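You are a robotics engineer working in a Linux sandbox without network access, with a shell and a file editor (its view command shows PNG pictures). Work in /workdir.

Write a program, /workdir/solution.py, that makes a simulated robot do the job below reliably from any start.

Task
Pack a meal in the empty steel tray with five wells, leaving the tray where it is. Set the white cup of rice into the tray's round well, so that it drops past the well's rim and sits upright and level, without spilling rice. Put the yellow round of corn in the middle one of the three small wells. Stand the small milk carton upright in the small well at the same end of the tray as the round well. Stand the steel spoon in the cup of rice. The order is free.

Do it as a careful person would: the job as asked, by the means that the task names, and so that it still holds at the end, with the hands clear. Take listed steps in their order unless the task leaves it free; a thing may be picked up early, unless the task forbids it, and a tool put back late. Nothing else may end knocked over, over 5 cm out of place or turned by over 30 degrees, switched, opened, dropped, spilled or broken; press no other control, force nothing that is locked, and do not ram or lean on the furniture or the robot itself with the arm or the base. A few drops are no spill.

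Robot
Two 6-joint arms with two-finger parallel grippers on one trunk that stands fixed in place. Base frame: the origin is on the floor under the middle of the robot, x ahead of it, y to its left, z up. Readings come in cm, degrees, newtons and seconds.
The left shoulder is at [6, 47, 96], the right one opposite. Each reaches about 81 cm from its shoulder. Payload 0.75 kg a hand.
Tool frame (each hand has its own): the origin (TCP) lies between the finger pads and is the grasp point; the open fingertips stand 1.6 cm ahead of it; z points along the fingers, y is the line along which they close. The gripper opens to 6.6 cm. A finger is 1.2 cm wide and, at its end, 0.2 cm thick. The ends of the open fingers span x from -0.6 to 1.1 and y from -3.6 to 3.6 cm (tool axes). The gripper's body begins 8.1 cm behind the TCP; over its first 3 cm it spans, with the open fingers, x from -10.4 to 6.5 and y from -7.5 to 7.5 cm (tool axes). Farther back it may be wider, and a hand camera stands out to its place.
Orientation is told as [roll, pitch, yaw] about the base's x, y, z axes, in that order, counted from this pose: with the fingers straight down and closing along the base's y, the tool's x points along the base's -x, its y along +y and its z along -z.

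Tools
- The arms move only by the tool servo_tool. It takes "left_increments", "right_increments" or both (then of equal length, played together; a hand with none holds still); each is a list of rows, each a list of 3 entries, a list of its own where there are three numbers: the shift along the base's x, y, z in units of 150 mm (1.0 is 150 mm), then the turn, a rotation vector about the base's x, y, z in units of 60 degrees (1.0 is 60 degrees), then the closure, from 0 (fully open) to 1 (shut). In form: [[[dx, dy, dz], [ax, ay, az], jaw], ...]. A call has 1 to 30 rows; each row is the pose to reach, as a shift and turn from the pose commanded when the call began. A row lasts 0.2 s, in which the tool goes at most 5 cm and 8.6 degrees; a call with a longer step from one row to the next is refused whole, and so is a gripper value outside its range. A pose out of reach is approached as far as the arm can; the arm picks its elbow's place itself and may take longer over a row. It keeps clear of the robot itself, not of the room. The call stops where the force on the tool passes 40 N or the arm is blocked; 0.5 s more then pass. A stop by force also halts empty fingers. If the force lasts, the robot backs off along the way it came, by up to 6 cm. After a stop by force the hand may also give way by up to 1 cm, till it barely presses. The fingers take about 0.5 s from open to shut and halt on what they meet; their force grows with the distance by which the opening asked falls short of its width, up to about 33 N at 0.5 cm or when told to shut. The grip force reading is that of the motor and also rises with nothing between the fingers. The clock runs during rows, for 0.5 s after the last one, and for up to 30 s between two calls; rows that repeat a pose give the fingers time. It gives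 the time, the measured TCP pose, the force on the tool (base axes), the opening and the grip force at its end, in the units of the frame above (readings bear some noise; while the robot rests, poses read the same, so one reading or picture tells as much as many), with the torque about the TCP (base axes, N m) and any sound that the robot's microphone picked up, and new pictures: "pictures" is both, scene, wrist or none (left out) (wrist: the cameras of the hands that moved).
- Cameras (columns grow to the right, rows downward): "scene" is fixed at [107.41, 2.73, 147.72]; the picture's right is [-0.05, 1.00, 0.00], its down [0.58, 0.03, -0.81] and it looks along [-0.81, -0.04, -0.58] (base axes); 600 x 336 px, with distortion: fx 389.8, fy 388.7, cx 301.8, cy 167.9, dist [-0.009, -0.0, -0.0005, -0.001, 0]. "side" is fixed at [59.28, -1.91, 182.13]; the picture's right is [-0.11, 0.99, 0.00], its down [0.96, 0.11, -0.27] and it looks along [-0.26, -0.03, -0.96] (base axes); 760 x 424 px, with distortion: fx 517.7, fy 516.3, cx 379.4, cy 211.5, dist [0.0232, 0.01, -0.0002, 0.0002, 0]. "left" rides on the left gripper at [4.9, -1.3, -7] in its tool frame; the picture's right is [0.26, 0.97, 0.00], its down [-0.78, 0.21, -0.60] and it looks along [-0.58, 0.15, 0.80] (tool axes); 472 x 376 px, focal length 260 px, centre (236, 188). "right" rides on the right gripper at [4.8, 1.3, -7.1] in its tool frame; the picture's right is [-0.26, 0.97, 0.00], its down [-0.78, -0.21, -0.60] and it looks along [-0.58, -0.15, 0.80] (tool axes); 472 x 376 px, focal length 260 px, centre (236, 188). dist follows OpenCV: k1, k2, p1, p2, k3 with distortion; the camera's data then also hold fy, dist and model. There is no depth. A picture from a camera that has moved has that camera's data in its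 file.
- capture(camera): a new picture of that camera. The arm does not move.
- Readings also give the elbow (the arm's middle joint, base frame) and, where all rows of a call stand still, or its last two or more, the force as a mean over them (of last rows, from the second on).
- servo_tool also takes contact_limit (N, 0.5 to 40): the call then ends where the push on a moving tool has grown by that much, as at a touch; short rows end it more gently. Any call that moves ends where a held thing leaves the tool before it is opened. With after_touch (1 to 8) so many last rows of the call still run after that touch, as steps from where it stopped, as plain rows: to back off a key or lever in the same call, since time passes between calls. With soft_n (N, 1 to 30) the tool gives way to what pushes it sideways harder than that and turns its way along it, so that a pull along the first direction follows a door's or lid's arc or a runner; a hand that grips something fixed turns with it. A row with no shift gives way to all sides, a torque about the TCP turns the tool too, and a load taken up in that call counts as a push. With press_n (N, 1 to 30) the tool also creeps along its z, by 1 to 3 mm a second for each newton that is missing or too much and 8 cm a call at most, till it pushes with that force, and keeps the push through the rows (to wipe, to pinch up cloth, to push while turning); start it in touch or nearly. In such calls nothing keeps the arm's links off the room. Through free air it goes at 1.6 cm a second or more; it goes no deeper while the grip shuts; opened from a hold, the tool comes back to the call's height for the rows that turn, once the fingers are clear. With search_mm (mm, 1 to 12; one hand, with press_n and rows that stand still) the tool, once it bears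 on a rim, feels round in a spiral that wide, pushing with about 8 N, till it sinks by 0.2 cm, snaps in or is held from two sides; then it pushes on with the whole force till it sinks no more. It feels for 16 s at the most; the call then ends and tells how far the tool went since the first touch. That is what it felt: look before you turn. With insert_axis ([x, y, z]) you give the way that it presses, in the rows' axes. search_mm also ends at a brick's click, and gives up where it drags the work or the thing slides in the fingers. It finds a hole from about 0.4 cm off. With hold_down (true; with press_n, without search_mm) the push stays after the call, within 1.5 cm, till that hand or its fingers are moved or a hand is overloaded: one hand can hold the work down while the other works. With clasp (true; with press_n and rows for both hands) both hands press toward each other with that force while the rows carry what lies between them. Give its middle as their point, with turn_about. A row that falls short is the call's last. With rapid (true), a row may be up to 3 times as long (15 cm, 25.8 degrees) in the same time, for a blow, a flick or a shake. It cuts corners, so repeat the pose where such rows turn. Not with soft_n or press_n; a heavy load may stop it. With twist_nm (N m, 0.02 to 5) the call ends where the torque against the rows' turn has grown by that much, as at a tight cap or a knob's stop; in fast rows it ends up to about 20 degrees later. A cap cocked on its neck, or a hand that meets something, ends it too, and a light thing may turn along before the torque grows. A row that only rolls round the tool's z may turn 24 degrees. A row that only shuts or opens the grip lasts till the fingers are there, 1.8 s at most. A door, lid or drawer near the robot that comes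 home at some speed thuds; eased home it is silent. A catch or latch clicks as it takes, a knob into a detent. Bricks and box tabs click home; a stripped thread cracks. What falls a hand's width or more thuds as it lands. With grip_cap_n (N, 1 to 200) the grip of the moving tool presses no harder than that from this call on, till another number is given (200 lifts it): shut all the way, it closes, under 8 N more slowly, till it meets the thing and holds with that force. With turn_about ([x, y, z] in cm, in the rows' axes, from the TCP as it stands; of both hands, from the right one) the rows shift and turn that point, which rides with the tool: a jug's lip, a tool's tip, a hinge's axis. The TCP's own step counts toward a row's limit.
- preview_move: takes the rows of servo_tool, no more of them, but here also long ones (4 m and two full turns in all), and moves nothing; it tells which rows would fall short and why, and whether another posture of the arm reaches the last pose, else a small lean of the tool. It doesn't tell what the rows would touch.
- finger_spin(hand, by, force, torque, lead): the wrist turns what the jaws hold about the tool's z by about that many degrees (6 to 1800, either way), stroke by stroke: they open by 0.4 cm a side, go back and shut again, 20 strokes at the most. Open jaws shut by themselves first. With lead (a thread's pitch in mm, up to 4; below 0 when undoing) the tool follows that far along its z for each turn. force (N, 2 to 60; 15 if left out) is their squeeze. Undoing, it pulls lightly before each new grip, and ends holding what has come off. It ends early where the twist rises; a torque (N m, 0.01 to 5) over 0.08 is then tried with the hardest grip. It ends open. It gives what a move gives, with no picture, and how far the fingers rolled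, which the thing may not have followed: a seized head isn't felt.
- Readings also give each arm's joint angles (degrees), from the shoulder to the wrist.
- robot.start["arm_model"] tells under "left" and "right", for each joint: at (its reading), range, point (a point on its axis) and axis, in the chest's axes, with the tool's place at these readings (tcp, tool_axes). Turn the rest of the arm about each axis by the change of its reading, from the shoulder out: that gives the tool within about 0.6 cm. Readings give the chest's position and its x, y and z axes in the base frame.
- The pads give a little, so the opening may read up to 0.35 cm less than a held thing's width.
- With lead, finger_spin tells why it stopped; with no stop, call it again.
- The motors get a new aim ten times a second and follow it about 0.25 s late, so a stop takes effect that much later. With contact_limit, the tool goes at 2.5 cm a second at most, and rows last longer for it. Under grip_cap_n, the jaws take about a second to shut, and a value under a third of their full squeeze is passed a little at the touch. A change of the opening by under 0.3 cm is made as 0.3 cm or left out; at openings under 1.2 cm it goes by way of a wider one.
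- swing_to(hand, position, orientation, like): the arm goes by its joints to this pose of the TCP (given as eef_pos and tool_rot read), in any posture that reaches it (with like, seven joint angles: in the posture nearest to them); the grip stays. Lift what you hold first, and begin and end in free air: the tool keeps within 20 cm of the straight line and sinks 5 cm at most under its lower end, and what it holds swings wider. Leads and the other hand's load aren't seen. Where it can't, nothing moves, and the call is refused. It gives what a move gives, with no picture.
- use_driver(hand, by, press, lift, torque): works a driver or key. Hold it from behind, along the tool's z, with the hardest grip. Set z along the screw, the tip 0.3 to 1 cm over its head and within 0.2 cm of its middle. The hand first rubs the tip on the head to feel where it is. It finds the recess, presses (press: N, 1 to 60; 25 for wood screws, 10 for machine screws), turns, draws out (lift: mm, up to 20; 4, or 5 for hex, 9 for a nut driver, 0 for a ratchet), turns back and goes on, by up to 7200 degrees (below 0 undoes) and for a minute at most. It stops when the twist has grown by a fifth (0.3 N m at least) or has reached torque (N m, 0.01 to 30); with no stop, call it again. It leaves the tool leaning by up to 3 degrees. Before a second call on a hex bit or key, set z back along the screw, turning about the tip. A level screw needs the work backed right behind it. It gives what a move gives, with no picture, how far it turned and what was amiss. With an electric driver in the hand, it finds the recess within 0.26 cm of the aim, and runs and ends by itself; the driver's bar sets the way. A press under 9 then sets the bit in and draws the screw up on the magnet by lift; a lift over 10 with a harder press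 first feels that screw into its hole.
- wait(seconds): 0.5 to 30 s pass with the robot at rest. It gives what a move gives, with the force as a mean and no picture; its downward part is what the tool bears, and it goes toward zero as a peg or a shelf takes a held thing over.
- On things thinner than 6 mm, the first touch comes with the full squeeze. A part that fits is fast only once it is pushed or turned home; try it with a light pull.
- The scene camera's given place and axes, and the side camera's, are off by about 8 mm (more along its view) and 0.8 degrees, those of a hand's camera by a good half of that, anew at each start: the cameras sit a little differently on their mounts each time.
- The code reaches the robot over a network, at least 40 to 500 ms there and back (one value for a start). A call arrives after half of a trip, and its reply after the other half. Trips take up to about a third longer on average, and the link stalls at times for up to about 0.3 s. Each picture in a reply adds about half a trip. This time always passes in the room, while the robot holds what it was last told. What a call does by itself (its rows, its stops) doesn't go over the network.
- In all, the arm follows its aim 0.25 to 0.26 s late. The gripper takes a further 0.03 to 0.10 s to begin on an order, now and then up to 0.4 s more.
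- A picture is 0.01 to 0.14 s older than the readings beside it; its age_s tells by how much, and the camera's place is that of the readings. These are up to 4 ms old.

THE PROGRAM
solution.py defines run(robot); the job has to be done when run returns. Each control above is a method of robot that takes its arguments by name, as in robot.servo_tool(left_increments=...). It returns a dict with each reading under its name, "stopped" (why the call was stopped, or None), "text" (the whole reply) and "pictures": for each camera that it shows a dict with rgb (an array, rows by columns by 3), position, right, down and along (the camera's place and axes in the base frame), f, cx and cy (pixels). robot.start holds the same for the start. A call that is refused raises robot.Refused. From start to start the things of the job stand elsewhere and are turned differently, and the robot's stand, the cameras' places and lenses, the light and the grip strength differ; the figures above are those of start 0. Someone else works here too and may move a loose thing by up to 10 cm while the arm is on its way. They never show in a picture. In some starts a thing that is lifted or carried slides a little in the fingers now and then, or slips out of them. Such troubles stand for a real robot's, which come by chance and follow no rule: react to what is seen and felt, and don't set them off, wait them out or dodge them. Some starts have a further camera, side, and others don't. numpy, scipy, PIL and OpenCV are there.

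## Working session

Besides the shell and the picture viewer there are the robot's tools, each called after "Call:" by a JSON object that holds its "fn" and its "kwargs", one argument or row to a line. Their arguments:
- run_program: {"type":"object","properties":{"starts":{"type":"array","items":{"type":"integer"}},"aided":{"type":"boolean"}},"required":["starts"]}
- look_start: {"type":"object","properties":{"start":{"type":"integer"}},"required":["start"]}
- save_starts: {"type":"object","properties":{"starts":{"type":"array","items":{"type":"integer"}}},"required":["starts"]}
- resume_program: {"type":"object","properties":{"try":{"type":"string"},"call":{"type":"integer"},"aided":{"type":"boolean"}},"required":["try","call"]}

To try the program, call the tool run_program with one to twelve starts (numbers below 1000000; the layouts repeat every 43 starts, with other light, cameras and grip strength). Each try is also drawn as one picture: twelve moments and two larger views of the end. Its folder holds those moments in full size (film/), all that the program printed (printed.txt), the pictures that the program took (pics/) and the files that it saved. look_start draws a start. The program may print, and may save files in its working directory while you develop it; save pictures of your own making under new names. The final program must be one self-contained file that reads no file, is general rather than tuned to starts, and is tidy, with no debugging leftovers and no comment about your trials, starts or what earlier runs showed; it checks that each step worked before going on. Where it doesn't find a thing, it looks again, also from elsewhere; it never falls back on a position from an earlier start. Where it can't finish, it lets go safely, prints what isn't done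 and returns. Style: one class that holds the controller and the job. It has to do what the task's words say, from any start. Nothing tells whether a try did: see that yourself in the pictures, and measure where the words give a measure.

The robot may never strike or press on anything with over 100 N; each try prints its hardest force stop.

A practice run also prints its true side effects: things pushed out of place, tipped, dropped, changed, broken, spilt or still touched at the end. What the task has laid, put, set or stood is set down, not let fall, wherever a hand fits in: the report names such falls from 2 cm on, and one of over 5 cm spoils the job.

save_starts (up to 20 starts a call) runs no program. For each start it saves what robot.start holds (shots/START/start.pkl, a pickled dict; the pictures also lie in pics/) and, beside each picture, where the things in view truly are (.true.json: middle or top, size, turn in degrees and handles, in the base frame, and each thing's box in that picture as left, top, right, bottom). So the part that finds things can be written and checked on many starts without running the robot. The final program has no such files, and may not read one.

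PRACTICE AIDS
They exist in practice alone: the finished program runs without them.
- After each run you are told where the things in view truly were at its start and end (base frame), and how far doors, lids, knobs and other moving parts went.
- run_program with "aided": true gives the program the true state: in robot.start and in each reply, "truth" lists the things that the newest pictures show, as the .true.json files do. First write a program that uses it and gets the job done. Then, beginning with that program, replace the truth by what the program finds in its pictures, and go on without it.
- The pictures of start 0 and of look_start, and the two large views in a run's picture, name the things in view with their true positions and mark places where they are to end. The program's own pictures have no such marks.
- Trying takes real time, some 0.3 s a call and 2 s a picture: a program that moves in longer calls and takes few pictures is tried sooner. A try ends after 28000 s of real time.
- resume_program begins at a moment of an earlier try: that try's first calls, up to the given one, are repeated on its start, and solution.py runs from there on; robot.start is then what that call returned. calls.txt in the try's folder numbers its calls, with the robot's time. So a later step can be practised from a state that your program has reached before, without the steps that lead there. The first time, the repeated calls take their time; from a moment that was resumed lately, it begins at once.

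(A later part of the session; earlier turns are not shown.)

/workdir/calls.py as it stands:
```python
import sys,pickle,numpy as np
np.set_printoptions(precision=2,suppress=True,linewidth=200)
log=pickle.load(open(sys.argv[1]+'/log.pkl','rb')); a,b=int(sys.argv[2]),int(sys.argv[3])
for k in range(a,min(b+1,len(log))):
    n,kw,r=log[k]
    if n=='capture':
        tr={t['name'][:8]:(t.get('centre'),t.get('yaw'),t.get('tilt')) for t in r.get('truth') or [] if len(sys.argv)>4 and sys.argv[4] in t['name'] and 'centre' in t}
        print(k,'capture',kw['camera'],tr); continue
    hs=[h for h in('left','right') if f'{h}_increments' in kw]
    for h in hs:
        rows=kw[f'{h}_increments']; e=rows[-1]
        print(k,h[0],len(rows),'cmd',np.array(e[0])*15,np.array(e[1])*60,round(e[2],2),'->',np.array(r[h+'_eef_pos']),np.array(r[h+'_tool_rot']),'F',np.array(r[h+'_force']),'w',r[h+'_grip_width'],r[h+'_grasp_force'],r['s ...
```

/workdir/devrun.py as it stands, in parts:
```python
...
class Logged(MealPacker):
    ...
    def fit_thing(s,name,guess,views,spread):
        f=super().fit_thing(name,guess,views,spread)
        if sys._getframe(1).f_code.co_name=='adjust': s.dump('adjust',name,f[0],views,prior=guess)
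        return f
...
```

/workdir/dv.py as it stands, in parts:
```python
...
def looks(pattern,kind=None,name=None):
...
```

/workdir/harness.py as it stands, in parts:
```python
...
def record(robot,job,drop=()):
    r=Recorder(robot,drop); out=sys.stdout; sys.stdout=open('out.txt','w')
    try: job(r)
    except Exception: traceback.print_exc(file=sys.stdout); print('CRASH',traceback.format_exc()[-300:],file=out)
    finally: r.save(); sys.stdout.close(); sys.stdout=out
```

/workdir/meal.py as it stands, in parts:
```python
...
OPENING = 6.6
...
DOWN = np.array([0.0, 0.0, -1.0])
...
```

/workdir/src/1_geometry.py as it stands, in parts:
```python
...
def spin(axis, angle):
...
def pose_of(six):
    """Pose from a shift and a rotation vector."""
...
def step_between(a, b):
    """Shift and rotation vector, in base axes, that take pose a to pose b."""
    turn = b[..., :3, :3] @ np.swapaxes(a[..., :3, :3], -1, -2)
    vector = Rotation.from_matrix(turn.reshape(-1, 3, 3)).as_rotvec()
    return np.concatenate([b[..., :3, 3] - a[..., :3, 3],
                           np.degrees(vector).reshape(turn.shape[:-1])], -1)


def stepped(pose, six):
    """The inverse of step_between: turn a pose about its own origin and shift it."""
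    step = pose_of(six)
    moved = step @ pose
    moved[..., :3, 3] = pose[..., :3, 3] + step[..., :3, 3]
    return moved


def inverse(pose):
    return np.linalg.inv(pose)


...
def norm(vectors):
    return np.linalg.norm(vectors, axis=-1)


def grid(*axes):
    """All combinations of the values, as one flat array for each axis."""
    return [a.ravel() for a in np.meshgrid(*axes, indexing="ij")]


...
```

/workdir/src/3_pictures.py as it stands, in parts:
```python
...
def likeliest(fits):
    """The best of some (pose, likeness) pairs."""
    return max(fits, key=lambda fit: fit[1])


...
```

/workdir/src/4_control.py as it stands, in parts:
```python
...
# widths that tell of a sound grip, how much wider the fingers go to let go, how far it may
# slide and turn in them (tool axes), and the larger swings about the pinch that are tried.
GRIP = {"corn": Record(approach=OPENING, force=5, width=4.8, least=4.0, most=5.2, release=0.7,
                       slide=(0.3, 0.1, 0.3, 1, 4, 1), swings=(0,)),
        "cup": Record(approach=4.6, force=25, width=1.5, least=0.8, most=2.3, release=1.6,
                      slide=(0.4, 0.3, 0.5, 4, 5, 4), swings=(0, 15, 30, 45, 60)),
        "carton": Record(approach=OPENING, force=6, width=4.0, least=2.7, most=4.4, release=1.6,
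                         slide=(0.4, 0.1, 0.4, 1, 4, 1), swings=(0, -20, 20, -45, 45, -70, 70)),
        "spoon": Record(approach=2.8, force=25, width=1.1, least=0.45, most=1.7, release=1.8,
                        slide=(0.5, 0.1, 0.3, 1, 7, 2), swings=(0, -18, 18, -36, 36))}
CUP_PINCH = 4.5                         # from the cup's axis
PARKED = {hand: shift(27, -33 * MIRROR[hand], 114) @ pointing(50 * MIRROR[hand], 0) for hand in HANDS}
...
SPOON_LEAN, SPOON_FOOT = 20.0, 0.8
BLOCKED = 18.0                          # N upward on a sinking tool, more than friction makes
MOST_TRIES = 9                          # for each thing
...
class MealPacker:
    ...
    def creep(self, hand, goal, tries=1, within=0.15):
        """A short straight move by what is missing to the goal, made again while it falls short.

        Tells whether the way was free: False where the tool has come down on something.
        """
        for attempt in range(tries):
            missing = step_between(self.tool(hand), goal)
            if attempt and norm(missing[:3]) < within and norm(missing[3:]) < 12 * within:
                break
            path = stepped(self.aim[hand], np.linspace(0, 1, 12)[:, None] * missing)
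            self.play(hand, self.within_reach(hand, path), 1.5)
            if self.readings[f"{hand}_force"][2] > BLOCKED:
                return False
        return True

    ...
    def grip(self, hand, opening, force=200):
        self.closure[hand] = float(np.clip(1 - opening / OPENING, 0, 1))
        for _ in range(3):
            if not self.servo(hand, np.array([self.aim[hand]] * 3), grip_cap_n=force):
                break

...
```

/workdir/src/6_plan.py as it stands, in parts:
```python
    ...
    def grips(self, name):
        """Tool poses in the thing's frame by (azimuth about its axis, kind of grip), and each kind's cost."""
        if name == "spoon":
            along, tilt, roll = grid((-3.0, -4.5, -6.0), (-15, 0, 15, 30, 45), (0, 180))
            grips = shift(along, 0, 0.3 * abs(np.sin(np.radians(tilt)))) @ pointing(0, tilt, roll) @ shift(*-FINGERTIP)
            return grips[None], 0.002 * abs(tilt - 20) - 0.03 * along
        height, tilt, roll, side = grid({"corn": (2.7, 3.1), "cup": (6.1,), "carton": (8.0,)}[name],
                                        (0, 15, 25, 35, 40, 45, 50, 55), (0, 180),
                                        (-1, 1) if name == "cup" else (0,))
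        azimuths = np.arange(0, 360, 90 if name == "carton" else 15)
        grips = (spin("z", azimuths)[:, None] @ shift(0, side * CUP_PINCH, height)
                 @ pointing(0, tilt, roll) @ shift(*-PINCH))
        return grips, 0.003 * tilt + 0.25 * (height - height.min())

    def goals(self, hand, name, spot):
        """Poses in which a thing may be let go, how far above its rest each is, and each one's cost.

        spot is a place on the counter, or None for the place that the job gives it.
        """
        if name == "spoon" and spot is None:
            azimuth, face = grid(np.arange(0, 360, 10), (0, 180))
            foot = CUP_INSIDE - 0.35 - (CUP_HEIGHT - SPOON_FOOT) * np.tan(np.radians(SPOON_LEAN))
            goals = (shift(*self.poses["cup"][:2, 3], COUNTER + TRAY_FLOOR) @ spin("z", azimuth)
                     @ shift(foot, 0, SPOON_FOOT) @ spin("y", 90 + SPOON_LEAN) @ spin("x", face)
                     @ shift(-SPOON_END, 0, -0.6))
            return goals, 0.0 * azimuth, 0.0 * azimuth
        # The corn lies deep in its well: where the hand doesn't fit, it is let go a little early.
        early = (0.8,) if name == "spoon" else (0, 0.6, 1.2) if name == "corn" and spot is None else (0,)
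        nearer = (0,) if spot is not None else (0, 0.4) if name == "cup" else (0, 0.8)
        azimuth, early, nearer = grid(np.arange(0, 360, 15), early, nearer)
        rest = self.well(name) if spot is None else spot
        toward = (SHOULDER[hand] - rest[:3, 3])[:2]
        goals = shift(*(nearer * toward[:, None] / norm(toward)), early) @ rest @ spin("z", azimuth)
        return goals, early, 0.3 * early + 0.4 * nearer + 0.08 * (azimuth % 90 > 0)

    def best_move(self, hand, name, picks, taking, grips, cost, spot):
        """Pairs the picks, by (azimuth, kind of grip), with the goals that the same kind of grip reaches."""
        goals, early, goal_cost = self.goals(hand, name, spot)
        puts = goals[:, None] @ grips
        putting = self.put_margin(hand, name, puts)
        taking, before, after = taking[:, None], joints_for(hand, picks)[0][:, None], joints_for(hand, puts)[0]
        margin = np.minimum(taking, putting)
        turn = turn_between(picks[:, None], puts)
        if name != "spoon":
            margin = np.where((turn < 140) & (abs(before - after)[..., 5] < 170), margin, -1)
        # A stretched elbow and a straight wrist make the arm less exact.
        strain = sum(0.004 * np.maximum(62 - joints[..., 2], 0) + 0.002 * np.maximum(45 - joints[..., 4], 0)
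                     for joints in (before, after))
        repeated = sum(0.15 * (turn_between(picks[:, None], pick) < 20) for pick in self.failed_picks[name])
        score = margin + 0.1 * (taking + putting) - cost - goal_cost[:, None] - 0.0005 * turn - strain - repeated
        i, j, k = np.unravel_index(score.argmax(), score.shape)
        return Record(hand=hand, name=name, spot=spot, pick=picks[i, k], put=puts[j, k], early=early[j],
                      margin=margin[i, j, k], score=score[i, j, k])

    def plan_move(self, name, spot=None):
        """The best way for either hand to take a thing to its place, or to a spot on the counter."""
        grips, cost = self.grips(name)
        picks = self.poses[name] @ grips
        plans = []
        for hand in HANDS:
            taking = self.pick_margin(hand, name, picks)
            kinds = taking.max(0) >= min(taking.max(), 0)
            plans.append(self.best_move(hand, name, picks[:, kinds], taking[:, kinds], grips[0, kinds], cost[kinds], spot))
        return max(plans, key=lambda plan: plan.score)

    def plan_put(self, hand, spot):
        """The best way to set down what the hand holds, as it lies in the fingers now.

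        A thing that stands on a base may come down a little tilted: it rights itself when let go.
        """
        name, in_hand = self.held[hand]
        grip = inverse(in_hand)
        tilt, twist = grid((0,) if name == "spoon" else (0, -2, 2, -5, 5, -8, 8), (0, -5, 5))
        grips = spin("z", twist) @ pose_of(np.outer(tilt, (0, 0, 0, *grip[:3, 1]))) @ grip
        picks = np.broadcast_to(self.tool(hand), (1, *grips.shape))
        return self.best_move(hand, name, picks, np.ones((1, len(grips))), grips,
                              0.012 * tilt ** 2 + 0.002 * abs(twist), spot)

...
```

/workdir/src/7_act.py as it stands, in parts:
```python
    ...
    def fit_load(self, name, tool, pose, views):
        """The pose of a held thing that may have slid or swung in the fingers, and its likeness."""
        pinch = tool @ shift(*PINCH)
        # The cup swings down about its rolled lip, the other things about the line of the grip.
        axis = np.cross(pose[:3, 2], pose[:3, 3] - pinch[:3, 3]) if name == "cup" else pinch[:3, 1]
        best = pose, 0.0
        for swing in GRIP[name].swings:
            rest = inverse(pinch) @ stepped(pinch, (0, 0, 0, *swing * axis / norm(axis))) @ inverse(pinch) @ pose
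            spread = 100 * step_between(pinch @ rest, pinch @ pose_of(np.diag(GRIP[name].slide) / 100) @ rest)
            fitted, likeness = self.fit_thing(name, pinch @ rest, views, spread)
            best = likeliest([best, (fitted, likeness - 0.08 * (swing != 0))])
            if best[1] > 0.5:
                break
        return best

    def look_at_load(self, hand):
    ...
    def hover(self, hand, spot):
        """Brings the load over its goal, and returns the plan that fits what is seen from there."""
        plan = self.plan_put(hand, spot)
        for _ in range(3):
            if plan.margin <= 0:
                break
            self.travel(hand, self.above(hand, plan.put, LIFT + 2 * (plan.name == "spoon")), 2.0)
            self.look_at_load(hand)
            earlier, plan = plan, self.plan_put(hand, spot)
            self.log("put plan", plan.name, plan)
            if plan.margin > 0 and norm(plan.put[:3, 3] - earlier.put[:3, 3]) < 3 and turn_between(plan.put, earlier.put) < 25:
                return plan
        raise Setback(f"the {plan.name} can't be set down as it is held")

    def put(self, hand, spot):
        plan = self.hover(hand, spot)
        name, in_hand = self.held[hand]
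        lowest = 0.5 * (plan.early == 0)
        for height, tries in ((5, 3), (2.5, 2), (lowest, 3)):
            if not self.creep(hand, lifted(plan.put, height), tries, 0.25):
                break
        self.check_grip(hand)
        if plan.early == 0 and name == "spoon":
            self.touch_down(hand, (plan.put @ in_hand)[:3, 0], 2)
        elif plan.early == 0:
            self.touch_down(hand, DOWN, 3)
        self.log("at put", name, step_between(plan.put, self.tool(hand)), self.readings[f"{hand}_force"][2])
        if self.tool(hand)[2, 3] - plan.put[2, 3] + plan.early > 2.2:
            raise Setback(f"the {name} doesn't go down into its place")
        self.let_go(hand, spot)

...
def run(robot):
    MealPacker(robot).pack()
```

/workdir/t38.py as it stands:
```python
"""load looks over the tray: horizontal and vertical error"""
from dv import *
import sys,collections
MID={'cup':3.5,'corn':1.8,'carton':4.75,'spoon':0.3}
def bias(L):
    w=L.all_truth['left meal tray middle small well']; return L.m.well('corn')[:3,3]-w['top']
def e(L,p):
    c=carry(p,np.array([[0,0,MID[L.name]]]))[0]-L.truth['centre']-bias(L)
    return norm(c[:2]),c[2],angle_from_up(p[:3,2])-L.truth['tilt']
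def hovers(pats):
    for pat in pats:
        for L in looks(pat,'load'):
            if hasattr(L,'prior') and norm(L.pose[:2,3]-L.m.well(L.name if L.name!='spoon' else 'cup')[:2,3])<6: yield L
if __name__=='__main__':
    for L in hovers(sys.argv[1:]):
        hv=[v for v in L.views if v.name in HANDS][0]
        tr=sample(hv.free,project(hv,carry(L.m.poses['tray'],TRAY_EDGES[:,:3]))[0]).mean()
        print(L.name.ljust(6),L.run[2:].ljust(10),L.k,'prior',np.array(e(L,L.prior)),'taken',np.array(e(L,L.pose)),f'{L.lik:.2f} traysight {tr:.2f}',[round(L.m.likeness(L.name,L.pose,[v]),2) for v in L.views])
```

```bash
cd /workdir && cat > ed.py <<'E'
def sub(f,a,b):
    s=open('/workdir/src/'+f).read(); assert s.count(a)==1,(f,a,s.count(a)); open('/workdir/src/'+f,'w').write(s.replace(a,b))
E
python - <<'E'
from ed import sub
sub('4_control.py','''# slide and turn in them (tool axes), and the larger swings about the pinch that are tried.
GRIP = {"corn": Record(approach=OPENING, force=5, width=4.8, least=4.0, most=5.2, release=0.7,
                       slide=(0.3, 0.1, 0.3, 1, 4, 1), swings=(0,)),
        "cup": Record(approach=4.6, force=25, width=1.5, least=0.8, most=2.3, release=1.6,
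                      slide=(0.4, 0.3, 0.5, 4, 5, 4), swings=(0, 15, 30, 45, 60)),
        "carton": Record(approach=OPENING, force=6, width=4.0, least=2.7, most=4.4, release=1.6,
                         slide=(0.4, 0.1, 0.4, 1, 4, 1), swings=(0, -20, 20, -45, 45, -70, 70)),
        "spoon": Record(approach=2.8, force=25, width=1.1, least=0.45, most=1.7, release=1.8,
                        slide=(0.5, 0.1, 0.3, 1, 7, 2), swings=(0, -18, 18, -36, 36))}
''','''# slide and turn in them (tool axes), and the larger sinks and swings that are looked for.
GRIP = {"corn": Record(approach=OPENING, force=5, width=4.8, least=4.0, most=5.2, release=0.7,
                       slide=(0.3, 0.1, 0.3, 1, 3, 1), sinks=(1,), swings=()),
        "cup": Record(approach=4.6, force=25, width=1.5, least=0.8, most=2.3, release=1.6,
                      slide=(0.4, 0.3, 0.5, 4, 5, 4), sinks=(), swings=(15, 30, 45, 60)),
        "carton": Record(approach=OPENING, force=6, width=4.0, least=2.7, most=4.4, release=1.6,
                         slide=(0.3, 0.1, 0.3, 1, 3, 1), sinks=(1, 2), swings=(-15, 15, -30, 30, -50, 50)),
        "spoon": Record(approach=2.8, force=25, width=1.1, least=0.45, most=1.7, release=1.8,
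                        slide=(0.5, 0.1, 0.3, 1, 6, 2), sinks=(1.5,), swings=(-18, 18, -36, 36))}
''')
sub('7_act.py','''        best = pose, 0.0
        for swing in GRIP[name].swings:
            rest = inverse(pinch) @ stepped(pinch, (0, 0, 0, *swing * axis / norm(axis))) @ inverse(pinch) @ pose
            spread = 100 * step_between(pinch @ rest, pinch @ pose_of(np.diag(GRIP[name].slide) / 100) @ rest)
            fitted, likeness = self.fit_thing(name, pinch @ rest, views, spread)
            best = likeliest([best, (fitted, likeness - 0.08 * (swing != 0))])
            if best[1] > 0.5:
                break
        return best
''','''        grip = GRIP[name]
        changes = [np.zeros(6), *((*sink * DOWN, 0, 0, 0) for sink in grip.sinks),
                   *((0, 0, 0, *swing * axis / norm(axis)) for swing in grip.swings)]
        best = pose, 0.0
        for change in changes:
            rest = inverse(pinch) @ stepped(pinch, change) @ inverse(pinch) @ pose
            spread = 100 * step_between(pinch @ rest, pinch @ pose_of(np.diag(grip.slide) / 100) @ rest)
            fitted, likeness = self.fit_thing(name, pinch @ rest, views, spread)
            best = likeliest([best, (fitted, likeness - any(change) * (0.15 if name == "spoon" else 0.08))])
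            if best[1] > 0.5:
                break
        return best
''')
sub('7_act.py','earlier, plan = plan, self.plan_put(hand, spot)','earlier, plan = plan, self.plan_put(hand, spot, 0.006)')
sub('7_act.py','((5, 3), (2.5, 2), (lowest, 3))','((5, 3), (2.5, 2), (lowest, 5 if plan.early else 3))')
sub('4_control.py','''            if attempt and norm(missing[:3]) < within and norm(missing[3:]) < 12 * within:
''','''            if attempt and max(norm(missing[:3]), norm(missing[3:]) / 12) < within * max(1, attempt - 1):
''')
sub('6_plan.py','''            return grips[None], 0.002 * abs(tilt - 20) - 0.03 * along
''','''            return grips[None], 0.002 * abs(tilt - 20) - 0.03 * along + 0.1 * (roll == 0)
''')
sub('6_plan.py','''        return grips, 0.003 * tilt + 0.25''','''        return grips, 0.003 * tilt * (1 + (roll == 0)) + 0.25''')
sub('6_plan.py','''        """Tool poses in the thing's frame by (azimuth about its axis, kind of grip), and each kind's cost."""
''','''        """Tool poses in the thing's frame by (azimuth about its axis, kind of grip), and each kind's cost.

        With a roll of 0 the camera is on the hand's lower side, from where it sees less.
        """
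''')
sub('6_plan.py','early = (0.8,) if name == "spoon"','early = (0.8, 1.4) if name == "spoon"')
sub('6_plan.py','def best_move(self, hand, name, picks, taking, grips, cost, spot):','def best_move(self, hand, name, picks, taking, grips, cost, spot, turn_cost):')
sub('6_plan.py','- 0.0005 * turn - strain','- turn_cost * turn - strain')
sub('6_plan.py','''            plans.append(self.best_move(hand, name, picks[:, kinds], taking[:, kinds], grips[0, kinds], cost[kinds], spot))
''','''            plans.append(self.best_move(hand, name, picks[:, kinds], taking[:, kinds],
                                        grips[0, kinds], cost[kinds], spot, TURN_COST))
''')
sub('6_plan.py','def plan_put(self, hand, spot):','def plan_put(self, hand, spot, turn_cost=TURN_COST):')
sub('6_plan.py','''        A thing that stands on a base may come down a little tilted: it rights itself when let go.
''','''        It may come down a little tilted: it rights itself when let go.
''')
sub('6_plan.py','''        tilt, twist = grid((0,) if name == "spoon" else (0, -2, 2, -5, 5, -8, 8), (0, -5, 5))
        grips = spin("z", twist) @ pose_of(np.outer(tilt, (0, 0, 0, *grip[:3, 1]))) @ grip
''','''        tilt, twist = grid((0, -2, 2, -5, 5, -8, 8), (0, -5, 5))
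        twists = spin("x", 4 * twist) if name == "spoon" else spin("z", twist)
        grips = twists @ pose_of(np.outer(tilt, (0, 0, 0, *grip[:3, 1]))) @ grip
''')
sub('6_plan.py','''0.012 * tilt ** 2 + 0.002 * abs(twist), spot)''','''0.012 * tilt ** 2 + (0.04 if name == "spoon" else 0.002) * abs(twist), spot, turn_cost)''')
sub('4_control.py','''BLOCKED = 18.0 ''','''TURN_COST = 0.0005                      # to a plan's score, for each degree that the hand turns
BLOCKED = 18.0 ''')
sub('7_act.py','self.plan_put(hand, spot, 0.006)','self.plan_put(hand, spot, 12 * TURN_COST)')
E
sh build.sh; cat > t39.py <<'E'
from t38 import *
for pat in sys.argv[1:]:
  for L in looks(pat,'load'):
    if not hasattr(L,'prior'): continue
    p,l=L.m.fit_load(L.name,L.tool,L.prior,L.views); d=step_between(L.pose,p)
    if norm(d[:3])>0.5 or norm(d[3:])>5: print(L.name.ljust(6),L.run[2:].ljust(10),L.k,'prior',np.array(e(L,L.prior)),'old',np.array(e(L,L.pose)),f'{L.lik:.2f}','new',np.array(e(L,p)),f'{l:.2f}')
E
export OMP_NUM_THREADS=1 OPENBLAS_NUM_THREADS=1; python t39.py '017*' > /tmp/a.txt & python t39.py '016*'; wait; cat /tmp/a.txt; cat t18.py | head -30
```

```text
carton 6_start17  169 prior [0.64 0.02 1.86] old [0.6  0.27 7.65] 0.39 new [0.05 0.14 0.01] 0.43
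corn   6_start22  80 prior [ 0.16  0.07 -0.24] old [ 0.33  0.39 -1.09] 0.51 new [0.05 0.87 1.81] 0.53
carton 7_start18  190 prior [ 0.23  2.18 -0.38] old [0.62 2.17 1.49] 0.37 new [ 0.47 -0.18  2.37] 0.43
carton 7_start18  194 prior [0.47 2.22 0.65] old [0.27 1.64 1.91] 0.26 new [0.25 0.58 0.61] 0.26
spoon  7_start19  146 prior [ 0.63  0.43 -4.  ] old [ 0.17  0.44 -1.15] 0.46 new [ 0.34  1.04 -0.24] 0.39
spoon  7_start24  147 prior [0.7  0.31 0.07] old [ 1.18 -0.04 16.03] 0.44 new [0.48 0.19 1.39] 0.32
spoon  7_start24  152 prior [ 1.33  0.36 15.73] old [ 0.4  -0.19 -4.73] 0.43 new [ 0.29 -0.05  1.02] 0.47
corn   7_start26  43 prior [ 0.52 -0.16 -0.21] old [0.25 0.41 4.53] 0.65 new [0.2  0.19 0.01] 0.56
from dv import *
import sys
PARK=lambda h: shift(27,-MIRROR[h]*33,114)@pointing(MIRROR[h]*50,0)
def setup(s,dx=0):
    st,d=shot(s); m=MealPacker.__new__(MealPacker); m.poses={n:shift(dx)@true_pose(d,n) for n in KEY}; m.station=np.r_[offset(d)+(50.5+dx,-34),85]
    m.tool=PARK; m.tries=dict.fromkeys(THINGS,0); m.held={}; m.width=lambda h:6.6; return m
if __name__=='__main__':
  for s in map(int,sys.argv[2:]) if sys.argv[2:] else range(33):
    m=setup(s,float(sys.argv[1])); out=[]; t0=time.time(); todo=list(THINGS); low=1
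    while todo and len(out)<8:
        try: p=m.choose_plan([n for n in todo if n!='spoon'] or todo)
        except Setback as e: out.append(str(e)); low=-1; break
        n=p.name; h=p.hand
        r1=m.route(h,PARK(h),backed(p.pick,LOOK_DISTANCE),False)[1]
        m.held={h:(n,inverse(p.pick)@m.poses.pop(n))}; m.width=lambda h:GRIP[n].width
        r2=m.route(h,m.above(h,p.pick),m.above(h,p.put),n!='spoon')[1]
        m.poses[n]=lifted(p.put@m.held.pop(h)[1],-p.early); m.width=lambda h:6.6
        low=min(low,p.margin,r1,r2,1-0.2*(p.spot is not None))
        out.append(f"{n[:4]}{'*' if p.spot is not None else ' '}{h[0]} m{p.margin:4.2f} t{angle_from_up(-p.put[:3,2]):2.0f} e{p.early:.1f} r{min(r1,r2):.1f}")
        if p.spot is None: todo.remove(n)
    if low<0.85: print(f'{s:2}','|'.join(out),round(time.time()-t0),flush=True)
```

```bash
cd /workdir && cp meal.py /tmp/meal_018.py; cat > solution.py <<'E'
import sys; sys.path.insert(0,'/workdir')
import harness, devrun
def run(robot): harness.record(robot,devrun.job,drop=('side',))
E
```

```text
(no output)
```

Call:
{"fn": "run_program", "kwargs": {
  "starts": [28,29,30,31,32,0],
  "aided": true
}}

```text
start 28: the program ran to its end; ended at 288 s after 136 calls; force stops 0; side effects: none; picture: runs/018_start28/film.png
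truly, at the start (base frame, cm): rice measuring cup middle [58.5, -21.8, 88.5], turned -5.0 degrees; left meal tray round well top [53.4, -4.1, 85.3], turned -90.0 degrees; corn round middle [53.6, 17.8, 86.8], turned -175.0 degrees; left meal tray middle small well top [62.0, 5.9, 85.3], turned -90.0 degrees; small plain milk carton middle [43.3, 15.8, 89.7], turned 162.0 degrees; left meal tray corner well top [52.7, 5.9, 85.3], turned -90.0 degrees; tasting spoon middle [37.8, -10.1, 85.2], turned -83.0 degrees; cup sealer switch middle [53.7, -59.5, 89.0], turned to 0.0 degrees (shut 0.0, open 90.0); counter cloth middle [44.4, 31.8, 85.1], its own corners [[54.5, 25.9, 85.1], [54.4, 26.1, 85.3], [34.4, 26.4, 85.2], [34.5, 26.1, 85.1]], 52% lying open; steel meal tray middle [62.0, 0.5, 87.3], turned -90.0 degrees
truly, at the end (base frame, cm): rice measuring cup middle [53.3, -3.8, 88.9], turned -20.0 degrees; left meal tray round well top [53.5, -3.8, 85.3], turned -91.0 degrees; corn round middle [62.0, 5.8, 87.1], turned -148.0 degrees; left meal tray middle small well top [62.2, 6.1, 85.3], turned -91.0 degrees; small plain milk carton middle [52.9, 6.4, 90.1], turned -174.0 degrees; left meal tray corner well top [52.9, 6.2, 85.3], turned -91.0 degrees; tasting spoon middle [49.4, -2.9, 93.2], turned -12.0 degrees; counter cloth middle [44.4, 31.8, 85.1], its own corners [[54.5, 25.9, 85.1], [54.4, 26.1, 85.3], [34.4, 26.4, 85.2], [34.5, 26.1, 85.1]], 52% lying open; label printer start button middle [63.3, 40.0, 93.2], slid to -0.0 (shut 0.0, open 0.5)
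truly, parts that move: cup sealer switch turns from 0 (shut) to 90 (open) degrees: 0 at the start, 0 to 0 on the way, 0 at the end; label printer start button slides from 0 (shut) to 5 (open) mm: -0 at the start, -0 to -0 on the way, -0 at the end; packing counter third column first drawer slides from 0 (shut) to 432 (open) mm: 0 at the start, 0 to 0 on the way, 0 at the end; cup sealer lever turns from 0 (shut) to 63 (open) degrees: -0 at the start, -0 to -0 on the way, -0 at the end; sealing film roll turns from 0 (shut) to 360 (open) degrees: 0 at the start, 0 to 0 on the way, 0 at the end

start 29: the program ran to its end; ended at 412 s after 193 calls; force stops 0; side effects: none; picture: runs/018_start29/film.png
truly, at the start (base frame, cm): rice measuring cup middle [38.7, -20.1, 88.5], turned -175.0 degrees; left meal tray round well top [52.9, 16.7, 85.3], turned -179.0 degrees; corn round middle [49.7, 29.8, 86.8], turned -82.0 degrees; left meal tray middle small well top [63.0, 8.3, 85.3], turned -179.0 degrees; small plain milk carton middle [39.0, 21.2, 89.7], turned 90.0 degrees; left meal tray corner well top [62.8, 17.6, 85.3], turned -179.0 degrees; tasting spoon middle [32.3, 0.6, 85.2], turned -76.0 degrees; counter cloth middle [39.4, 41.8, 85.1], its own corners [[49.5, 35.9, 85.1], [49.4, 36.1, 85.3], [29.4, 36.4, 85.2], [29.5, 36.1, 85.1]], 52% lying open; steel meal tray middle [57.6, 8.2, 87.3], turned -179.0 degrees
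truly, at the end (base frame, cm): rice measuring cup middle [52.9, 16.7, 88.9], turned -171.0 degrees; left meal tray round well top [52.6, 16.8, 85.3], turned -179.0 degrees; corn round middle [62.8, 8.2, 87.1], turned -55.0 degrees; left meal tray middle small well top [62.8, 8.4, 85.3], turned -179.0 degrees; small plain milk carton middle [63.0, 17.5, 90.1], turned 91.0 degrees; left meal tray corner well top [62.6, 17.7, 85.3], turned -179.0 degrees; tasting spoon middle [56.5, 19.7, 93.2], turned -139.0 degrees; counter cloth middle [39.4, 41.8, 85.1], its own corners [[49.5, 35.9, 85.1], [49.4, 36.1, 85.3], [29.4, 36.4, 85.2], [29.5, 36.1, 85.1]], 52% lying open; cup sealer switch middle [48.7, -49.5, 89.0], turned to 0.0 degrees (shut 0.0, open 90.0); cup sealer lever middle [65.2, -35.0, 110.3], turned to -0.0 degrees (shut 0.0, open 63.0); label printer start button middle [58.3, 50.0, 93.2], slid to -0.0 (shut 0.0, open 0.5)
truly, parts that move: label printer start button slides from 0 (shut) to 5 (open) mm: -0 at the start, -0 to -0 on the way, -0 at the end; cup sealer switch turns from 0 (shut) to 90 (open) degrees: 0 at the start, 0 to 0 on the way, 0 at the end; cup sealer lever turns from 0 (shut) to 63 (open) degrees: -0 at the start, -0 to -0 on the way, -0 at the end; packing counter third column first drawer slides from 0 (shut) to 432 (open) mm: 0 at the start, 0 to 0 on the way, 0 at the end; sealing film roll turns from 0 (shut) to 360 (open) degrees: 0 at the start, 0 to 0 on the way, 0 at the end

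start 30: the program ran to its end; ended at 487 s after 235 calls; force stops 0; side effects: none; picture: runs/018_start30/film.png
truly, at the start (base frame, cm): rice measuring cup middle [43.9, -18.9, 88.5], turned -156.0 degrees; left meal tray round well top [60.7, 15.2, 85.3], turned 98.0 degrees; corn round middle [34.6, 27.7, 86.8], turned -29.0 degrees; left meal tray middle small well top [53.6, 4.1, 85.3], turned 98.0 degrees; small plain milk carton middle [32.1, 18.8, 89.7], turned 159.0 degrees; left meal tray corner well top [62.8, 5.4, 85.3], turned 98.0 degrees; tasting spoon middle [32.3, 2.6, 85.2], turned -93.0 degrees; steel meal tray middle [52.8, 9.4, 87.3], turned 98.0 degrees; counter cloth middle [39.4, 41.8, 85.1], its own corners [[49.5, 35.9, 85.1], [49.4, 36.1, 85.3], [29.4, 36.4, 85.2], [29.5, 36.1, 85.1]], 52% lying open
truly, at the end (base frame, cm): rice measuring cup middle [61.0, 14.8, 88.9], turned -128.0 degrees; left meal tray round well top [60.9, 15.0, 85.3], turned 98.0 degrees; corn round middle [53.5, 4.0, 87.1], turned 29.0 degrees; left meal tray middle small well top [53.7, 4.0, 85.3], turned 98.0 degrees; small plain milk carton middle [62.7, 4.8, 90.1], turned 158.0 degrees; left meal tray corner well top [62.9, 5.2, 85.3], turned 98.0 degrees; tasting spoon middle [65.4, 14.7, 92.9], turned 179.0 degrees; counter cloth middle [39.4, 41.8, 85.1], its own corners [[49.5, 35.9, 85.1], [49.4, 36.1, 85.3], [29.4, 36.4, 85.2], [29.5, 36.1, 85.1]], 52% lying open; cup sealer switch middle [48.7, -49.5, 89.0], turned to 0.0 degrees (shut 0.0, open 90.0); cup sealer lever middle [65.2, -35.0, 110.3], turned to -0.0 degrees (shut 0.0, open 63.0); steel meal tray middle [52.9, 9.3, 87.3], turned 98.0 degrees
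truly, parts that move: label printer start button slides from 0 (shut) to 5 (open) mm: -0 at the start, -0 to -0 on the way, -0 at the end; cup sealer switch turns from 0 (shut) to 90 (open) degrees: 0 at the start, 0 to 0 on the way, 0 at the end; cup sealer lever turns from 0 (shut) to 63 (open) degrees: -0 at the start, -0 to -0 on the way, -0 at the end; packing counter third column first drawer slides from 0 (shut) to 432 (open) mm: 0 at the start, 0 to 0 on the way, 0 at the end; sealing film roll turns from 0 (shut) to 360 (open) degrees: 0 at the start, 0 to 0 on the way, 0 at the end

start 31: the program ran to its end; ended at 343 s after 152 calls; force stops 0; side effects: none; picture: runs/018_start31/film.png
truly, at the start (base frame, cm): rice measuring cup middle [50.9, -28.9, 88.5], turned 145.0 degrees; left meal tray round well top [45.0, -3.5, 85.3], turned -107.0 degrees; corn round middle [40.8, 19.8, 86.8], turned 131.0 degrees; left meal tray middle small well top [56.2, 3.6, 85.3], turned -107.0 degrees; small plain milk carton middle [32.2, 13.0, 89.7], turned 106.0 degrees; left meal tray corner well top [47.3, 6.3, 85.3], turned -107.0 degrees; tasting spoon middle [33.2, -3.5, 85.2], turned -94.0 degrees; counter cloth middle [39.4, 31.9, 85.1], its own corners [[49.5, 25.9, 85.1], [49.4, 26.1, 85.3], [29.4, 26.4, 85.2], [29.4, 26.1, 85.1]], 52% lying open; steel meal tray middle [54.6, -1.6, 87.3], turned -107.0 degrees; cup sealer lever middle [65.2, -45.0, 110.3], turned to -0.0 degrees (shut 0.0, open 63.0)
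truly, at the end (base frame, cm): rice measuring cup middle [45.3, -3.5, 88.9], turned 129.0 degrees; left meal tray round well top [45.1, -3.4, 85.3], turned -107.0 degrees; corn round middle [56.1, 3.3, 87.1], turned 160.0 degrees; left meal tray middle small well top [56.2, 3.6, 85.3], turned -107.0 degrees; small plain milk carton middle [48.2, 5.5, 90.1], turned 74.0 degrees; left meal tray corner well top [47.3, 6.3, 85.3], turned -107.0 degrees; tasting spoon middle [41.3, -3.3, 93.4], turned -1.0 degrees; counter cloth middle [39.4, 31.9, 85.1], its own corners [[49.5, 25.9, 85.1], [49.4, 26.1, 85.3], [29.4, 26.4, 85.2], [29.4, 26.1, 85.1]], 52% lying open; label printer start button middle [58.3, 40.0, 93.2], slid to -0.0 (shut 0.0, open 0.5); cup sealer lever middle [65.2, -45.0, 110.3], turned to -0.0 degrees (shut 0.0, open 63.0)
truly, parts that move: cup sealer lever turns from 0 (shut) to 63 (open) degrees: -0 at the start, -0 to -0 on the way, -0 at the end; label printer start button slides from 0 (shut) to 5 (open) mm: -0 at the start, -0 to -0 on the way, -0 at the end; packing counter third column first drawer slides from 0 (shut) to 432 (open) mm: 0 at the start, 0 to 0 on the way, 0 at the end; cup sealer switch turns from 0 (shut) to 90 (open) degrees: 0 at the start, 0 to 0 on the way, 0 at the end; sealing film roll turns from 0 (shut) to 360 (open) degrees: 0 at the start, 0 to 0 on the way, 0 at the end

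start 32: the program ran to its end; ended at 359 s after 180 calls; force stops 0; side effects: none; picture: runs/018_start32/film.png
truly, at the start (base frame, cm): rice measuring cup middle [39.7, -28.2, 88.5], turned -18.0 degrees; left meal tray round well top [59.6, -11.3, 85.3], turned -2.0 degrees; corn round middle [53.2, 19.3, 86.8], turned 11.0 degrees; left meal tray middle small well top [49.9, -2.4, 85.3], turned -2.0 degrees; small plain milk carton middle [39.2, 9.2, 89.7], turned 24.0 degrees; left meal tray corner well top [49.6, -11.7, 85.3], turned -2.0 degrees; tasting spoon middle [34.4, -11.2, 85.2], turned -74.0 degrees; counter cloth middle [39.4, 26.8, 85.1], its own corners [[49.5, 20.9, 85.1], [49.4, 21.1, 85.3], [29.4, 21.4, 85.2], [29.5, 21.1, 85.1]], 52% lying open; steel meal tray middle [55.3, -2.6, 87.3], turned -2.0 degrees
truly, at the end (base frame, cm): rice measuring cup middle [60.1, -11.2, 88.9], turned -9.0 degrees; left meal tray round well top [59.8, -11.3, 85.3], turned -1.0 degrees; corn round middle [50.1, -2.4, 87.1], turned -37.0 degrees; left meal tray middle small well top [50.0, -2.4, 85.3], turned -1.0 degrees; small plain milk carton middle [49.9, -11.5, 90.1], turned -1.0 degrees; left meal tray corner well top [49.8, -11.7, 85.3], turned -1.0 degrees; tasting spoon middle [59.2, -15.1, 93.5], turned 77.0 degrees; counter cloth middle [39.4, 26.8, 85.1], its own corners [[49.5, 20.9, 85.1], [49.4, 21.1, 85.3], [29.4, 21.4, 85.2], [29.5, 21.1, 85.1]], 52% lying open; label printer start button middle [58.3, 35.0, 93.2], slid to -0.0 (shut 0.0, open 0.5); cup sealer lever middle [65.2, -50.0, 110.3], turned to -0.0 degrees (shut 0.0, open 63.0); cup sealer switch middle [48.7, -64.5, 89.0], turned to 0.0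 degrees (shut 0.0, open 90.0)
truly, parts that move: label printer start button slides from 0 (shut) to 5 (open) mm: -0 at the start, -0 to -0 on the way, -0 at the end; cup sealer lever turns from 0 (shut) to 63 (open) degrees: -0 at the start, -0 to -0 on the way, -0 at the end; packing counter third column first drawer slides from 0 (shut) to 432 (open) mm: 0 at the start, 0 to 0 on the way, 0 at the end; sealing film roll turns from 0 (shut) to 360 (open) degrees: 0 at the start, 0 to 0 on the way, 0 at the end; cup sealer switch turns from 0 (shut) to 90 (open) degrees: 0 at the start, 0 to 0 on the way, 0 at the end

start 0: the program ran to its end; ended at 370 s after 179 calls; force stops 0; side effects: none; picture: runs/018_start0/film.png
truly, at the start (base frame, cm): rice measuring cup middle [43.6, -23.5, 88.5], turned -164.0 degrees; left meal tray round well top [50.5, -4.6, 85.3], turned -90.0 degrees; corn round middle [56.6, 24.4, 86.8], turned 75.0 degrees; left meal tray middle small well top [59.1, 5.4, 85.3], turned -90.0 degrees; small plain milk carton middle [35.4, 11.8, 89.7], turned 94.0 degrees; left meal tray corner well top [49.8, 5.4, 85.3], turned -90.0 degrees; tasting spoon middle [32.8, -7.6, 85.2], turned -113.0 degrees; counter cloth middle [39.4, 31.8, 85.1], its own corners [[49.5, 25.9, 85.1], [49.4, 26.1, 85.3], [29.4, 26.4, 85.2], [29.5, 26.1, 85.1]], 52% lying open; steel meal tray middle [59.1, 0.0, 87.3], turned -90.0 degrees
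truly, at the end (base frame, cm): rice measuring cup middle [50.7, -4.5, 88.9], turned -146.0 degrees; left meal tray round well top [50.6, -4.4, 85.3], turned -90.0 degrees; corn round middle [59.3, 5.6, 87.1], turned -38.0 degrees; left meal tray middle small well top [59.2, 5.6, 85.3], turned -90.0 degrees; small plain milk carton middle [50.6, 5.2, 90.1], turned 91.0 degrees; left meal tray corner well top [49.9, 5.6, 85.3], turned -90.0 degrees; tasting spoon middle [46.6, -4.5, 93.3], turned 3.0 degrees; counter cloth middle [39.4, 31.8, 85.1], its own corners [[49.5, 25.9, 85.1], [49.4, 26.1, 85.3], [29.4, 26.4, 85.2], [29.5, 26.1, 85.1]], 52% lying open; label printer start button middle [58.3, 40.0, 93.2], slid to -0.0 (shut 0.0, open 0.5); cup sealer lever middle [65.2, -45.0, 110.3], turned to -0.0 degrees (shut 0.0, open 63.0); cup sealer switch middle [48.7, -59.5, 89.0], turned to 0.0 degrees (shut 0.0, open 90.0)
truly, parts that move: label printer start button slides from 0 (shut) to 5 (open) mm: -0 at the start, -0 to -0 on the way, -0 at the end; cup sealer lever turns from 0 (shut) to 63 (open) degrees: -0 at the start, -0 to -0 on the way, -0 at the end; cup sealer switch turns from 0 (shut) to 90 (open) degrees: 0 at the start, 0 to 0 on the way, 0 at the end; packing counter third column first drawer slides from 0 (shut) to 432 (open) mm: 0 at the start, 0 to 0 on the way, 0 at the end
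```

```bash
cd /workdir; python rep.py runs/018* | cut -c1-200
```

```text
== 018_start0 corn 0.1 z87.1 t0|cup 0.1 z88.9 t0|cart 0.8 z90.1 t0|spoon r4.1 z93.3 t114 minlik 0.32 The meal is packed. cpu 49 t 370.4
   [74 t170] stop right stopped in row 10 (right hand): the held thing left the tool; the commanded pose is now th [ 25.1   4.8 100.2  21.6  70.2 103.8]
   Setback: the right arm stopped in row 10 (right hand): the held thing left the tool.
== 018_start28 corn 0.4 z87.1 t0|cup 0.2 z88.9 t0|cart 0.2 z90.1 t0|spoon r4.0 z93.2 t116 minlik 0.46 The meal is packed. cpu 41 t 287.5
   [67 t144] load cup [ 58.84 -22.35  93.64] y-1 t8 TRUE d[ 0.14 -0.15  0.34] y-9 t8 0.66 [-0.69  0.62  1.51 -5.27 -2.64 -1.64] 1.34
   [68 t149] stop right stopped in row 14 (right hand): the held thing left the tool; the commanded pose is now th [  43.4   36.2   48.5  -13.8   73.2 -138.8]
   Setback: the right arm stopped in row 14 (right hand): the held thing left the tool.
== 018_start29 corn 0.2 z87.1 t0|cup 0.3 z88.9 t0|cart 0.4 z90.1 t0|spoon r4.7 z93.2 t61 minlik 0.41 The meal is packed. cpu 53 t 412.3
   [150 t315] doubt spoon [32.61  1.06 85.32] y-75 t0 TRUE d[0.31 0.46 0.12] y-76 t3 0.27
   Setback: the spoon is no longer where it was.
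== 018_start30 corn 0.2 z87.1 t0|cup 0.2 z88.9 t0|cart 0.4 z90.1 t0|spoon r4.4 z92.9 t60 minlik 0.4 The meal is packed. cpu 66 t 486.5
   [70 t157] stop right stopped in row 10 (right hand): the held thing left the tool; the commanded pose is now th [32.2 19.9 75.7 -1.3 86.7 33.5]
   Setback: the right arm stopped in row 10 (right hand): the held thing left the tool.
   [113 t236] doubt cup [61.59 14.5  88.22] y0 t0 TRUE d[17.49 42.1  -0.28] y-152 t0 0.25
   [132 t286] stop right stopped in row 10 (right hand): the held thing left the tool; the commanded pose is now th [  21.7   11.6   87.9   -1.4   82.7 -157. ]
   Setback: the right arm stopped in row 10 (right hand): the held thing left the tool.
== 018_start31 corn 0.3 z87.1 t0|cup 0.2 z88.9 t0|cart 1.2 z90.1 t0|spoon r4.0 z93.4 t112 minlik 0.35 The meal is packed. cpu 42 t 342.9
== 018_start32 corn 0.1 z87.1 t0|cup 0.3 z88.9 t0|cart 0.2 z90.1 t0|spoon r4.0 z93.5 t111 minlik 0.41 The meal is packed. cpu 46 t 358.6
```

```bash
cd /workdir && grep -v rival runs/018_start28/out.txt | cut -c1-190 | sed -n 14,32p; python calls.py runs/018_start28 60 74 cup | cut -c1-260; echo; grep -v rival runs/018_start30/out.txt | cut -c1-190 | sed -n 14,50p
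```

```text
[47 t106] at put corn [-0.08 -0.01  0.04  0.22  0.16 -0.03] 5.00
[53 t117] believe corn [62.15  5.86 87.15] y29 t0 TRUE d[0.25 0.06 0.05] y-148 t0 0.63
[53 t117] plan cup right m1.00 pick[ 57.98 -26.12  91.72] t25 put[53.02 -8.54 91.94] t25 e0 
[56 t129] believe cup [ 58.65 -21.91  88.91] y-0 t0 TRUE d[ 0.15 -0.11  0.41] y-5 t0 0.69
[59 t134] believe cup [ 58.69 -21.97  88.85] y-0 t0 TRUE d[ 0.19 -0.17  0.35] y-5 t0 0.64
[63 t140] at grip cup [ 0.03 -0.11  0.03  0.04 -0.28 -0.29]
[64 t142] shut cup 1.54 20.10
[67 t144] load cup [ 58.84 -22.35  93.64] y-1 t8 TRUE d[ 0.14 -0.15  0.34] y-9 t8 0.66 [-0.69  0.62  1.51 -5.27 -2.64 -1.64] 1.34
[68 t149] stop right stopped in row 14 (right hand): the held thing left the tool; the commanded pose is now th [  43.4   36.2   48.5  -13.8   73.2 -138.8]
Setback: the right arm stopped in row 14 (right hand): the held thing left the tool.
[77 t167] believe cup [53.44 -3.91 89.02] y0 t1 TRUE d[ 0.14 -0.11  0.12] y-20 t0 0.73
[77 t167] plan carton left m1.00 pick[43.62 16.81 93.28] t45 put[53.16  6.85 93.6 ] t45 e0 
[81 t181] believe carton [43.48 15.75 89.52] y162 t0 TRUE d[ 0.18 -0.05 -0.18] y162 t0 0.61
[84 t185] believe carton [43.5  15.78 89.51] y162 t0 TRUE d[ 0.2  -0.02 -0.19] y162 t0 0.63
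[87 t191] at grip carton [-0.    0.    0.03 -0.15 -0.15  0.09]
[88 t194] shut carton 3.87 4.30
[91 t196] load carton [43.3  15.54 96.32] y162 t4 TRUE d[ 0.1  -0.26 -0.38] y162 t2 0.62 [0.33 0.1  0.41 0.07 3.24 0.32] 3.87
[94 t200] load carton [53.38  6.62 96.51] y-174 t1 TRUE d[ 0.28 -0.28 -0.29] y-173 t4 0.52 [-0.15 -0.04  0.09 -0.1  -0.16  0.25] 3.87
[94 t200] put plan carton left m1.00 pick[ 53.35   7.25 100.21] t41 put[53.13  6.89 93.73] t42 e0 
60 r 3 cmd [0. 0. 0.] [0. 0. 0.] 0.3 -> [ 56.11 -26.59  95.46] [   1.6   23.7 -175.6] F [0.9 0.3 4.6] w 4.61 0.0  
61 r 5 cmd [ 0.85 -0.09 -1.86] [ 0.02 -0.09 -0.11] 0.3 -> [ 56.75 -26.57  93.52] [   1.6   23.5 -175.5] F [-5.8 -2.3  3.7] w 4.61 0.1  
62 r 2 cmd [ 0.22 -0.12  0.09] [ 0.03 -0.31 -0.26] 0.3 -> [ 56.91 -26.8   93.31] [   1.7   23.4 -175.6] F [-16.4  -6.   -1.6] w 4.61 0.1  
63 r 5 cmd [ 0.9   0.1  -1.51] [ 0.13 -0.4  -0.12] 0.3 -> [ 57.84 -26.82  91.82] [   1.6   24.1 -176.1] F [-10.4  -4.3   1.7] w 4.61 0.1  
64 r 3 cmd [0. 0. 0.] [0. 0. 0.] 1.0 -> [ 57.91 -26.83  91.84] [   1.8   24.  -176. ] F [-16.1  -8.    0. ] w 1.54 20.1  
65 r 10 cmd [0. 0. 9.] [0. 0. 0.] 1.0 -> [ 58.05 -26.75  98.41] [   2.6   21.7 -175.6] F [ 1.3  1.5 -9.6] w 1.34 19.9  
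66 capture scene {'rice mea': ([58.7, -22.2, 93.3], -9.0, 8), 'cup seal': ([53.7, -59.5, 89.0], None, None)}
67 capture right {'rice mea': ([58.7, -22.2, 93.3], -9.0, 8), 'cup seal': ([53.7, -59.5, 89.0], None, None)}
68 r 16 cmd [-5.62 17.71 -0.98] [ 5.28 -0.78  1.06] 1.0 -> [ 52.6   -9.22 101.46] [  -4.    25.6 -177.3] F [10.1 10.4  5.7] w 0.0 14.3 stopped in row 14 (right hand): the held thing left the tool; the commanded pose is now the measured one 
69 r 3 cmd [0. 0. 0.] [0. 0. 0.] 0.76 -> [ 52.59  -9.22 101.44] [  -4.    25.6 -177.3] F [7.7 6.9 4.4] w 1.6 0.0  
70 r 2 cmd [0.   0.   1.33] [0. 0. 0.] 0.76 -> [ 52.58  -9.3  102.98] [  -4.1   25.9 -177.5] F [-15.4 -14.2  -9. ] w 1.6 0.1  
71 r 3 cmd [0. 0. 0.] [0. 0. 0.] 0.0 -> [ 52.54  -9.33 103.49] [  -4.2   25.9 -177.7] F [-17.6 -16.8  -7.5] w 6.59 0.0  
72 r 23 cmd [-25.95 -23.76  11.13] [  24.47   20.8  -126.47] 0.0 -> [ 26.87 -32.8  115.07] [ 0.8  3.1 54.8] F [8.4 6.9 8.9] w 6.59 0.0  
73 capture scene {'rice mea': ([53.3, -3.8, 88.9], -20.0, 0)}
74 r 23 cmd [23.23 21.48 -7.02] [-18.83 -31.48 126.37] 0.0 -> [ 49.87 -11.65 108.  ] [-15.2  26.2 180. ] F [1.8 1.2 6.3] w 6.59 0.1  

[55 t123] believe corn [53.69  3.96 87.1 ] y53 t0 TRUE d[ 0.29 -0.14 -0.  ] y30 t0 0.63
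[55 t123] plan cup right m0.76 pick[ 44.29 -23.53  91.96] t0 put[ 39.83 -19.5   91.85] t0 e0 RELAY
[59 t139] believe cup [ 43.98 -19.    89.09] y-0 t0 TRUE d[ 0.08 -0.1   0.59] y-156 t0 0.64
[62 t143] believe cup [ 44.05 -18.98  89.16] y-0 t0 TRUE d[ 0.15 -0.08  0.66] y-156 t0 0.55
[68 t152] at grip cup [-0.11 -0.09 -0.2  -0.06  0.17 -0.26]
[69 t154] shut cup 1.59 22.00
[70 t157] stop right stopped in row 10 (right hand): the held thing left the tool; the commanded pose is now th [32.2 19.9 75.7 -1.3 86.7 33.5]
Setback: the right arm stopped in row 10 (right hand): the held thing left the tool.
[80 t178] believe cup [62.78 13.42 88.5 ] y0 t0 TRUE d[18.68 41.02  0.  ] y-152 t0 0.46
[80 t178] plan carton left m1.00 pick[31.74 19.2  93.21] t50 put[62.52  5.36 93.53] t50 e0 
[84 t188] believe carton [32.63 18.68 89.56] y159 t0 TRUE d[ 0.53 -0.12 -0.14] y159 t0 0.61
[88 t194] believe carton [32.57 18.67 89.57] y158 t0 TRUE d[ 0.47 -0.13 -0.13] y159 t0 0.59
[93 t202] at grip carton [ 0.02 -0.02 -0.02  0.24  0.06 -0.08]
[94 t205] shut carton 3.07 6.50
[97 t208] load carton [32.55 18.92 97.79] y159 t5 TRUE d[0.25 0.22 0.09] y160 t2 0.48 [-0.16 -0.15 -0.67  0.57 -2.98  1.36] 3.07
[100 t215] load carton [63.4   4.74 96.03] y154 t1 TRUE d[ 0.4  -0.16 -0.17] y155 t2 0.42 [ 0.07  0.21  0.98 -0.32  4.71 -0.48] 3.07
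[100 t215] put plan carton left m1.00 pick[62.85  5.11 99.84] t49 put[62.61  5.41 93.87] t48 e0 
[107 t228] at put carton [-0.1  -0.21 -0.14 -0.31 -0.4  -0.5 ] 4.40
[113 t236] believe corn [53.68  3.91 87.12] y53 t0 TRUE d[ 0.28 -0.19  0.02] y30 t0 0.65
[113 t236] doubt cup [61.59 14.5  88.22] y0 t0 TRUE d[17.49 42.1  -0.28] y-152 t0 0.25
[113 t236] believe carton [62.96  4.66 89.95] y158 t0 TRUE d[ 0.36 -0.34 -0.15] y158 t0 0.60
[120 t254] believe cup [ 43.59 -28.31  88.51] y-0 t0 TRUE d[-0.51 -0.71  0.01] y-152 t0 0.40
[120 t254] plan cup right m0.76 pick[ 43.26 -32.8   91.86] t0 put[ 39.17 -19.5   91.85] t0 e0 RELAY
[124 t272] believe cup [ 44.46 -27.84  89.26] y-0 t0 TRUE d[ 0.36 -0.24  0.76] y-152 t0 0.60
[127 t276] believe cup [ 44.56 -27.89  89.2 ] y-0 t0 TRUE d[ 0.46 -0.29  0.7 ] y-152 t0 0.62
[130 t281] at grip cup [-0.03 -0.02 -0.06  0.02  0.06 -0.21]
[131 t283] shut cup 1.63 23.00
[132 t286] stop right stopped in row 10 (right hand): the held thing left the tool; the commanded pose is now th [  21.7   11.6   87.9   -1.4   82.7 -157. ]
Setback: the right arm stopped in row 10 (right hand): the held thing left the tool.
[141 t304] believe cup [ 45.07 -36.3   88.64] y-0 t0 TRUE d[-0.13 -0.3   0.14] y-140 t0 0.45
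[141 t304] plan cup right m0.76 pick[ 49.57 -35.97  91.99] t0 put[ 44.   -14.67  91.85] t0 e0 RELAY
[143 t314] believe cup [ 45.28 -36.4   89.03] y-0 t0 TRUE d[ 0.08 -0.4   0.53] y-140 t0 0.53
[146 t319] believe cup [ 45.44 -36.28  89.02] y-0 t0 TRUE d[ 0.24 -0.28  0.52] y-140 t0 0.59
[150 t325] at grip cup [ 0.02  0.02  0.08  0.    0.14 -0.26]
[151 t327] shut cup 1.59 22.90
[154 t330] load cup [ 45.01 -36.71  95.86] y2 t3 TRUE d[ 0.01 -0.31  0.66] y-137 t2 0.52 [ 0.44  0.05  0.24  0.75  0.58 -1.86] 1.48
[157 t334] load cup [ 39.66 -15.04  95.66] y-1 t1 TRUE d[ 0.06 -0.04  0.46] y-139 t4 0.52 [-0.33  0.05  0.19 -0.59 -1.4   0.84] 1.48
```

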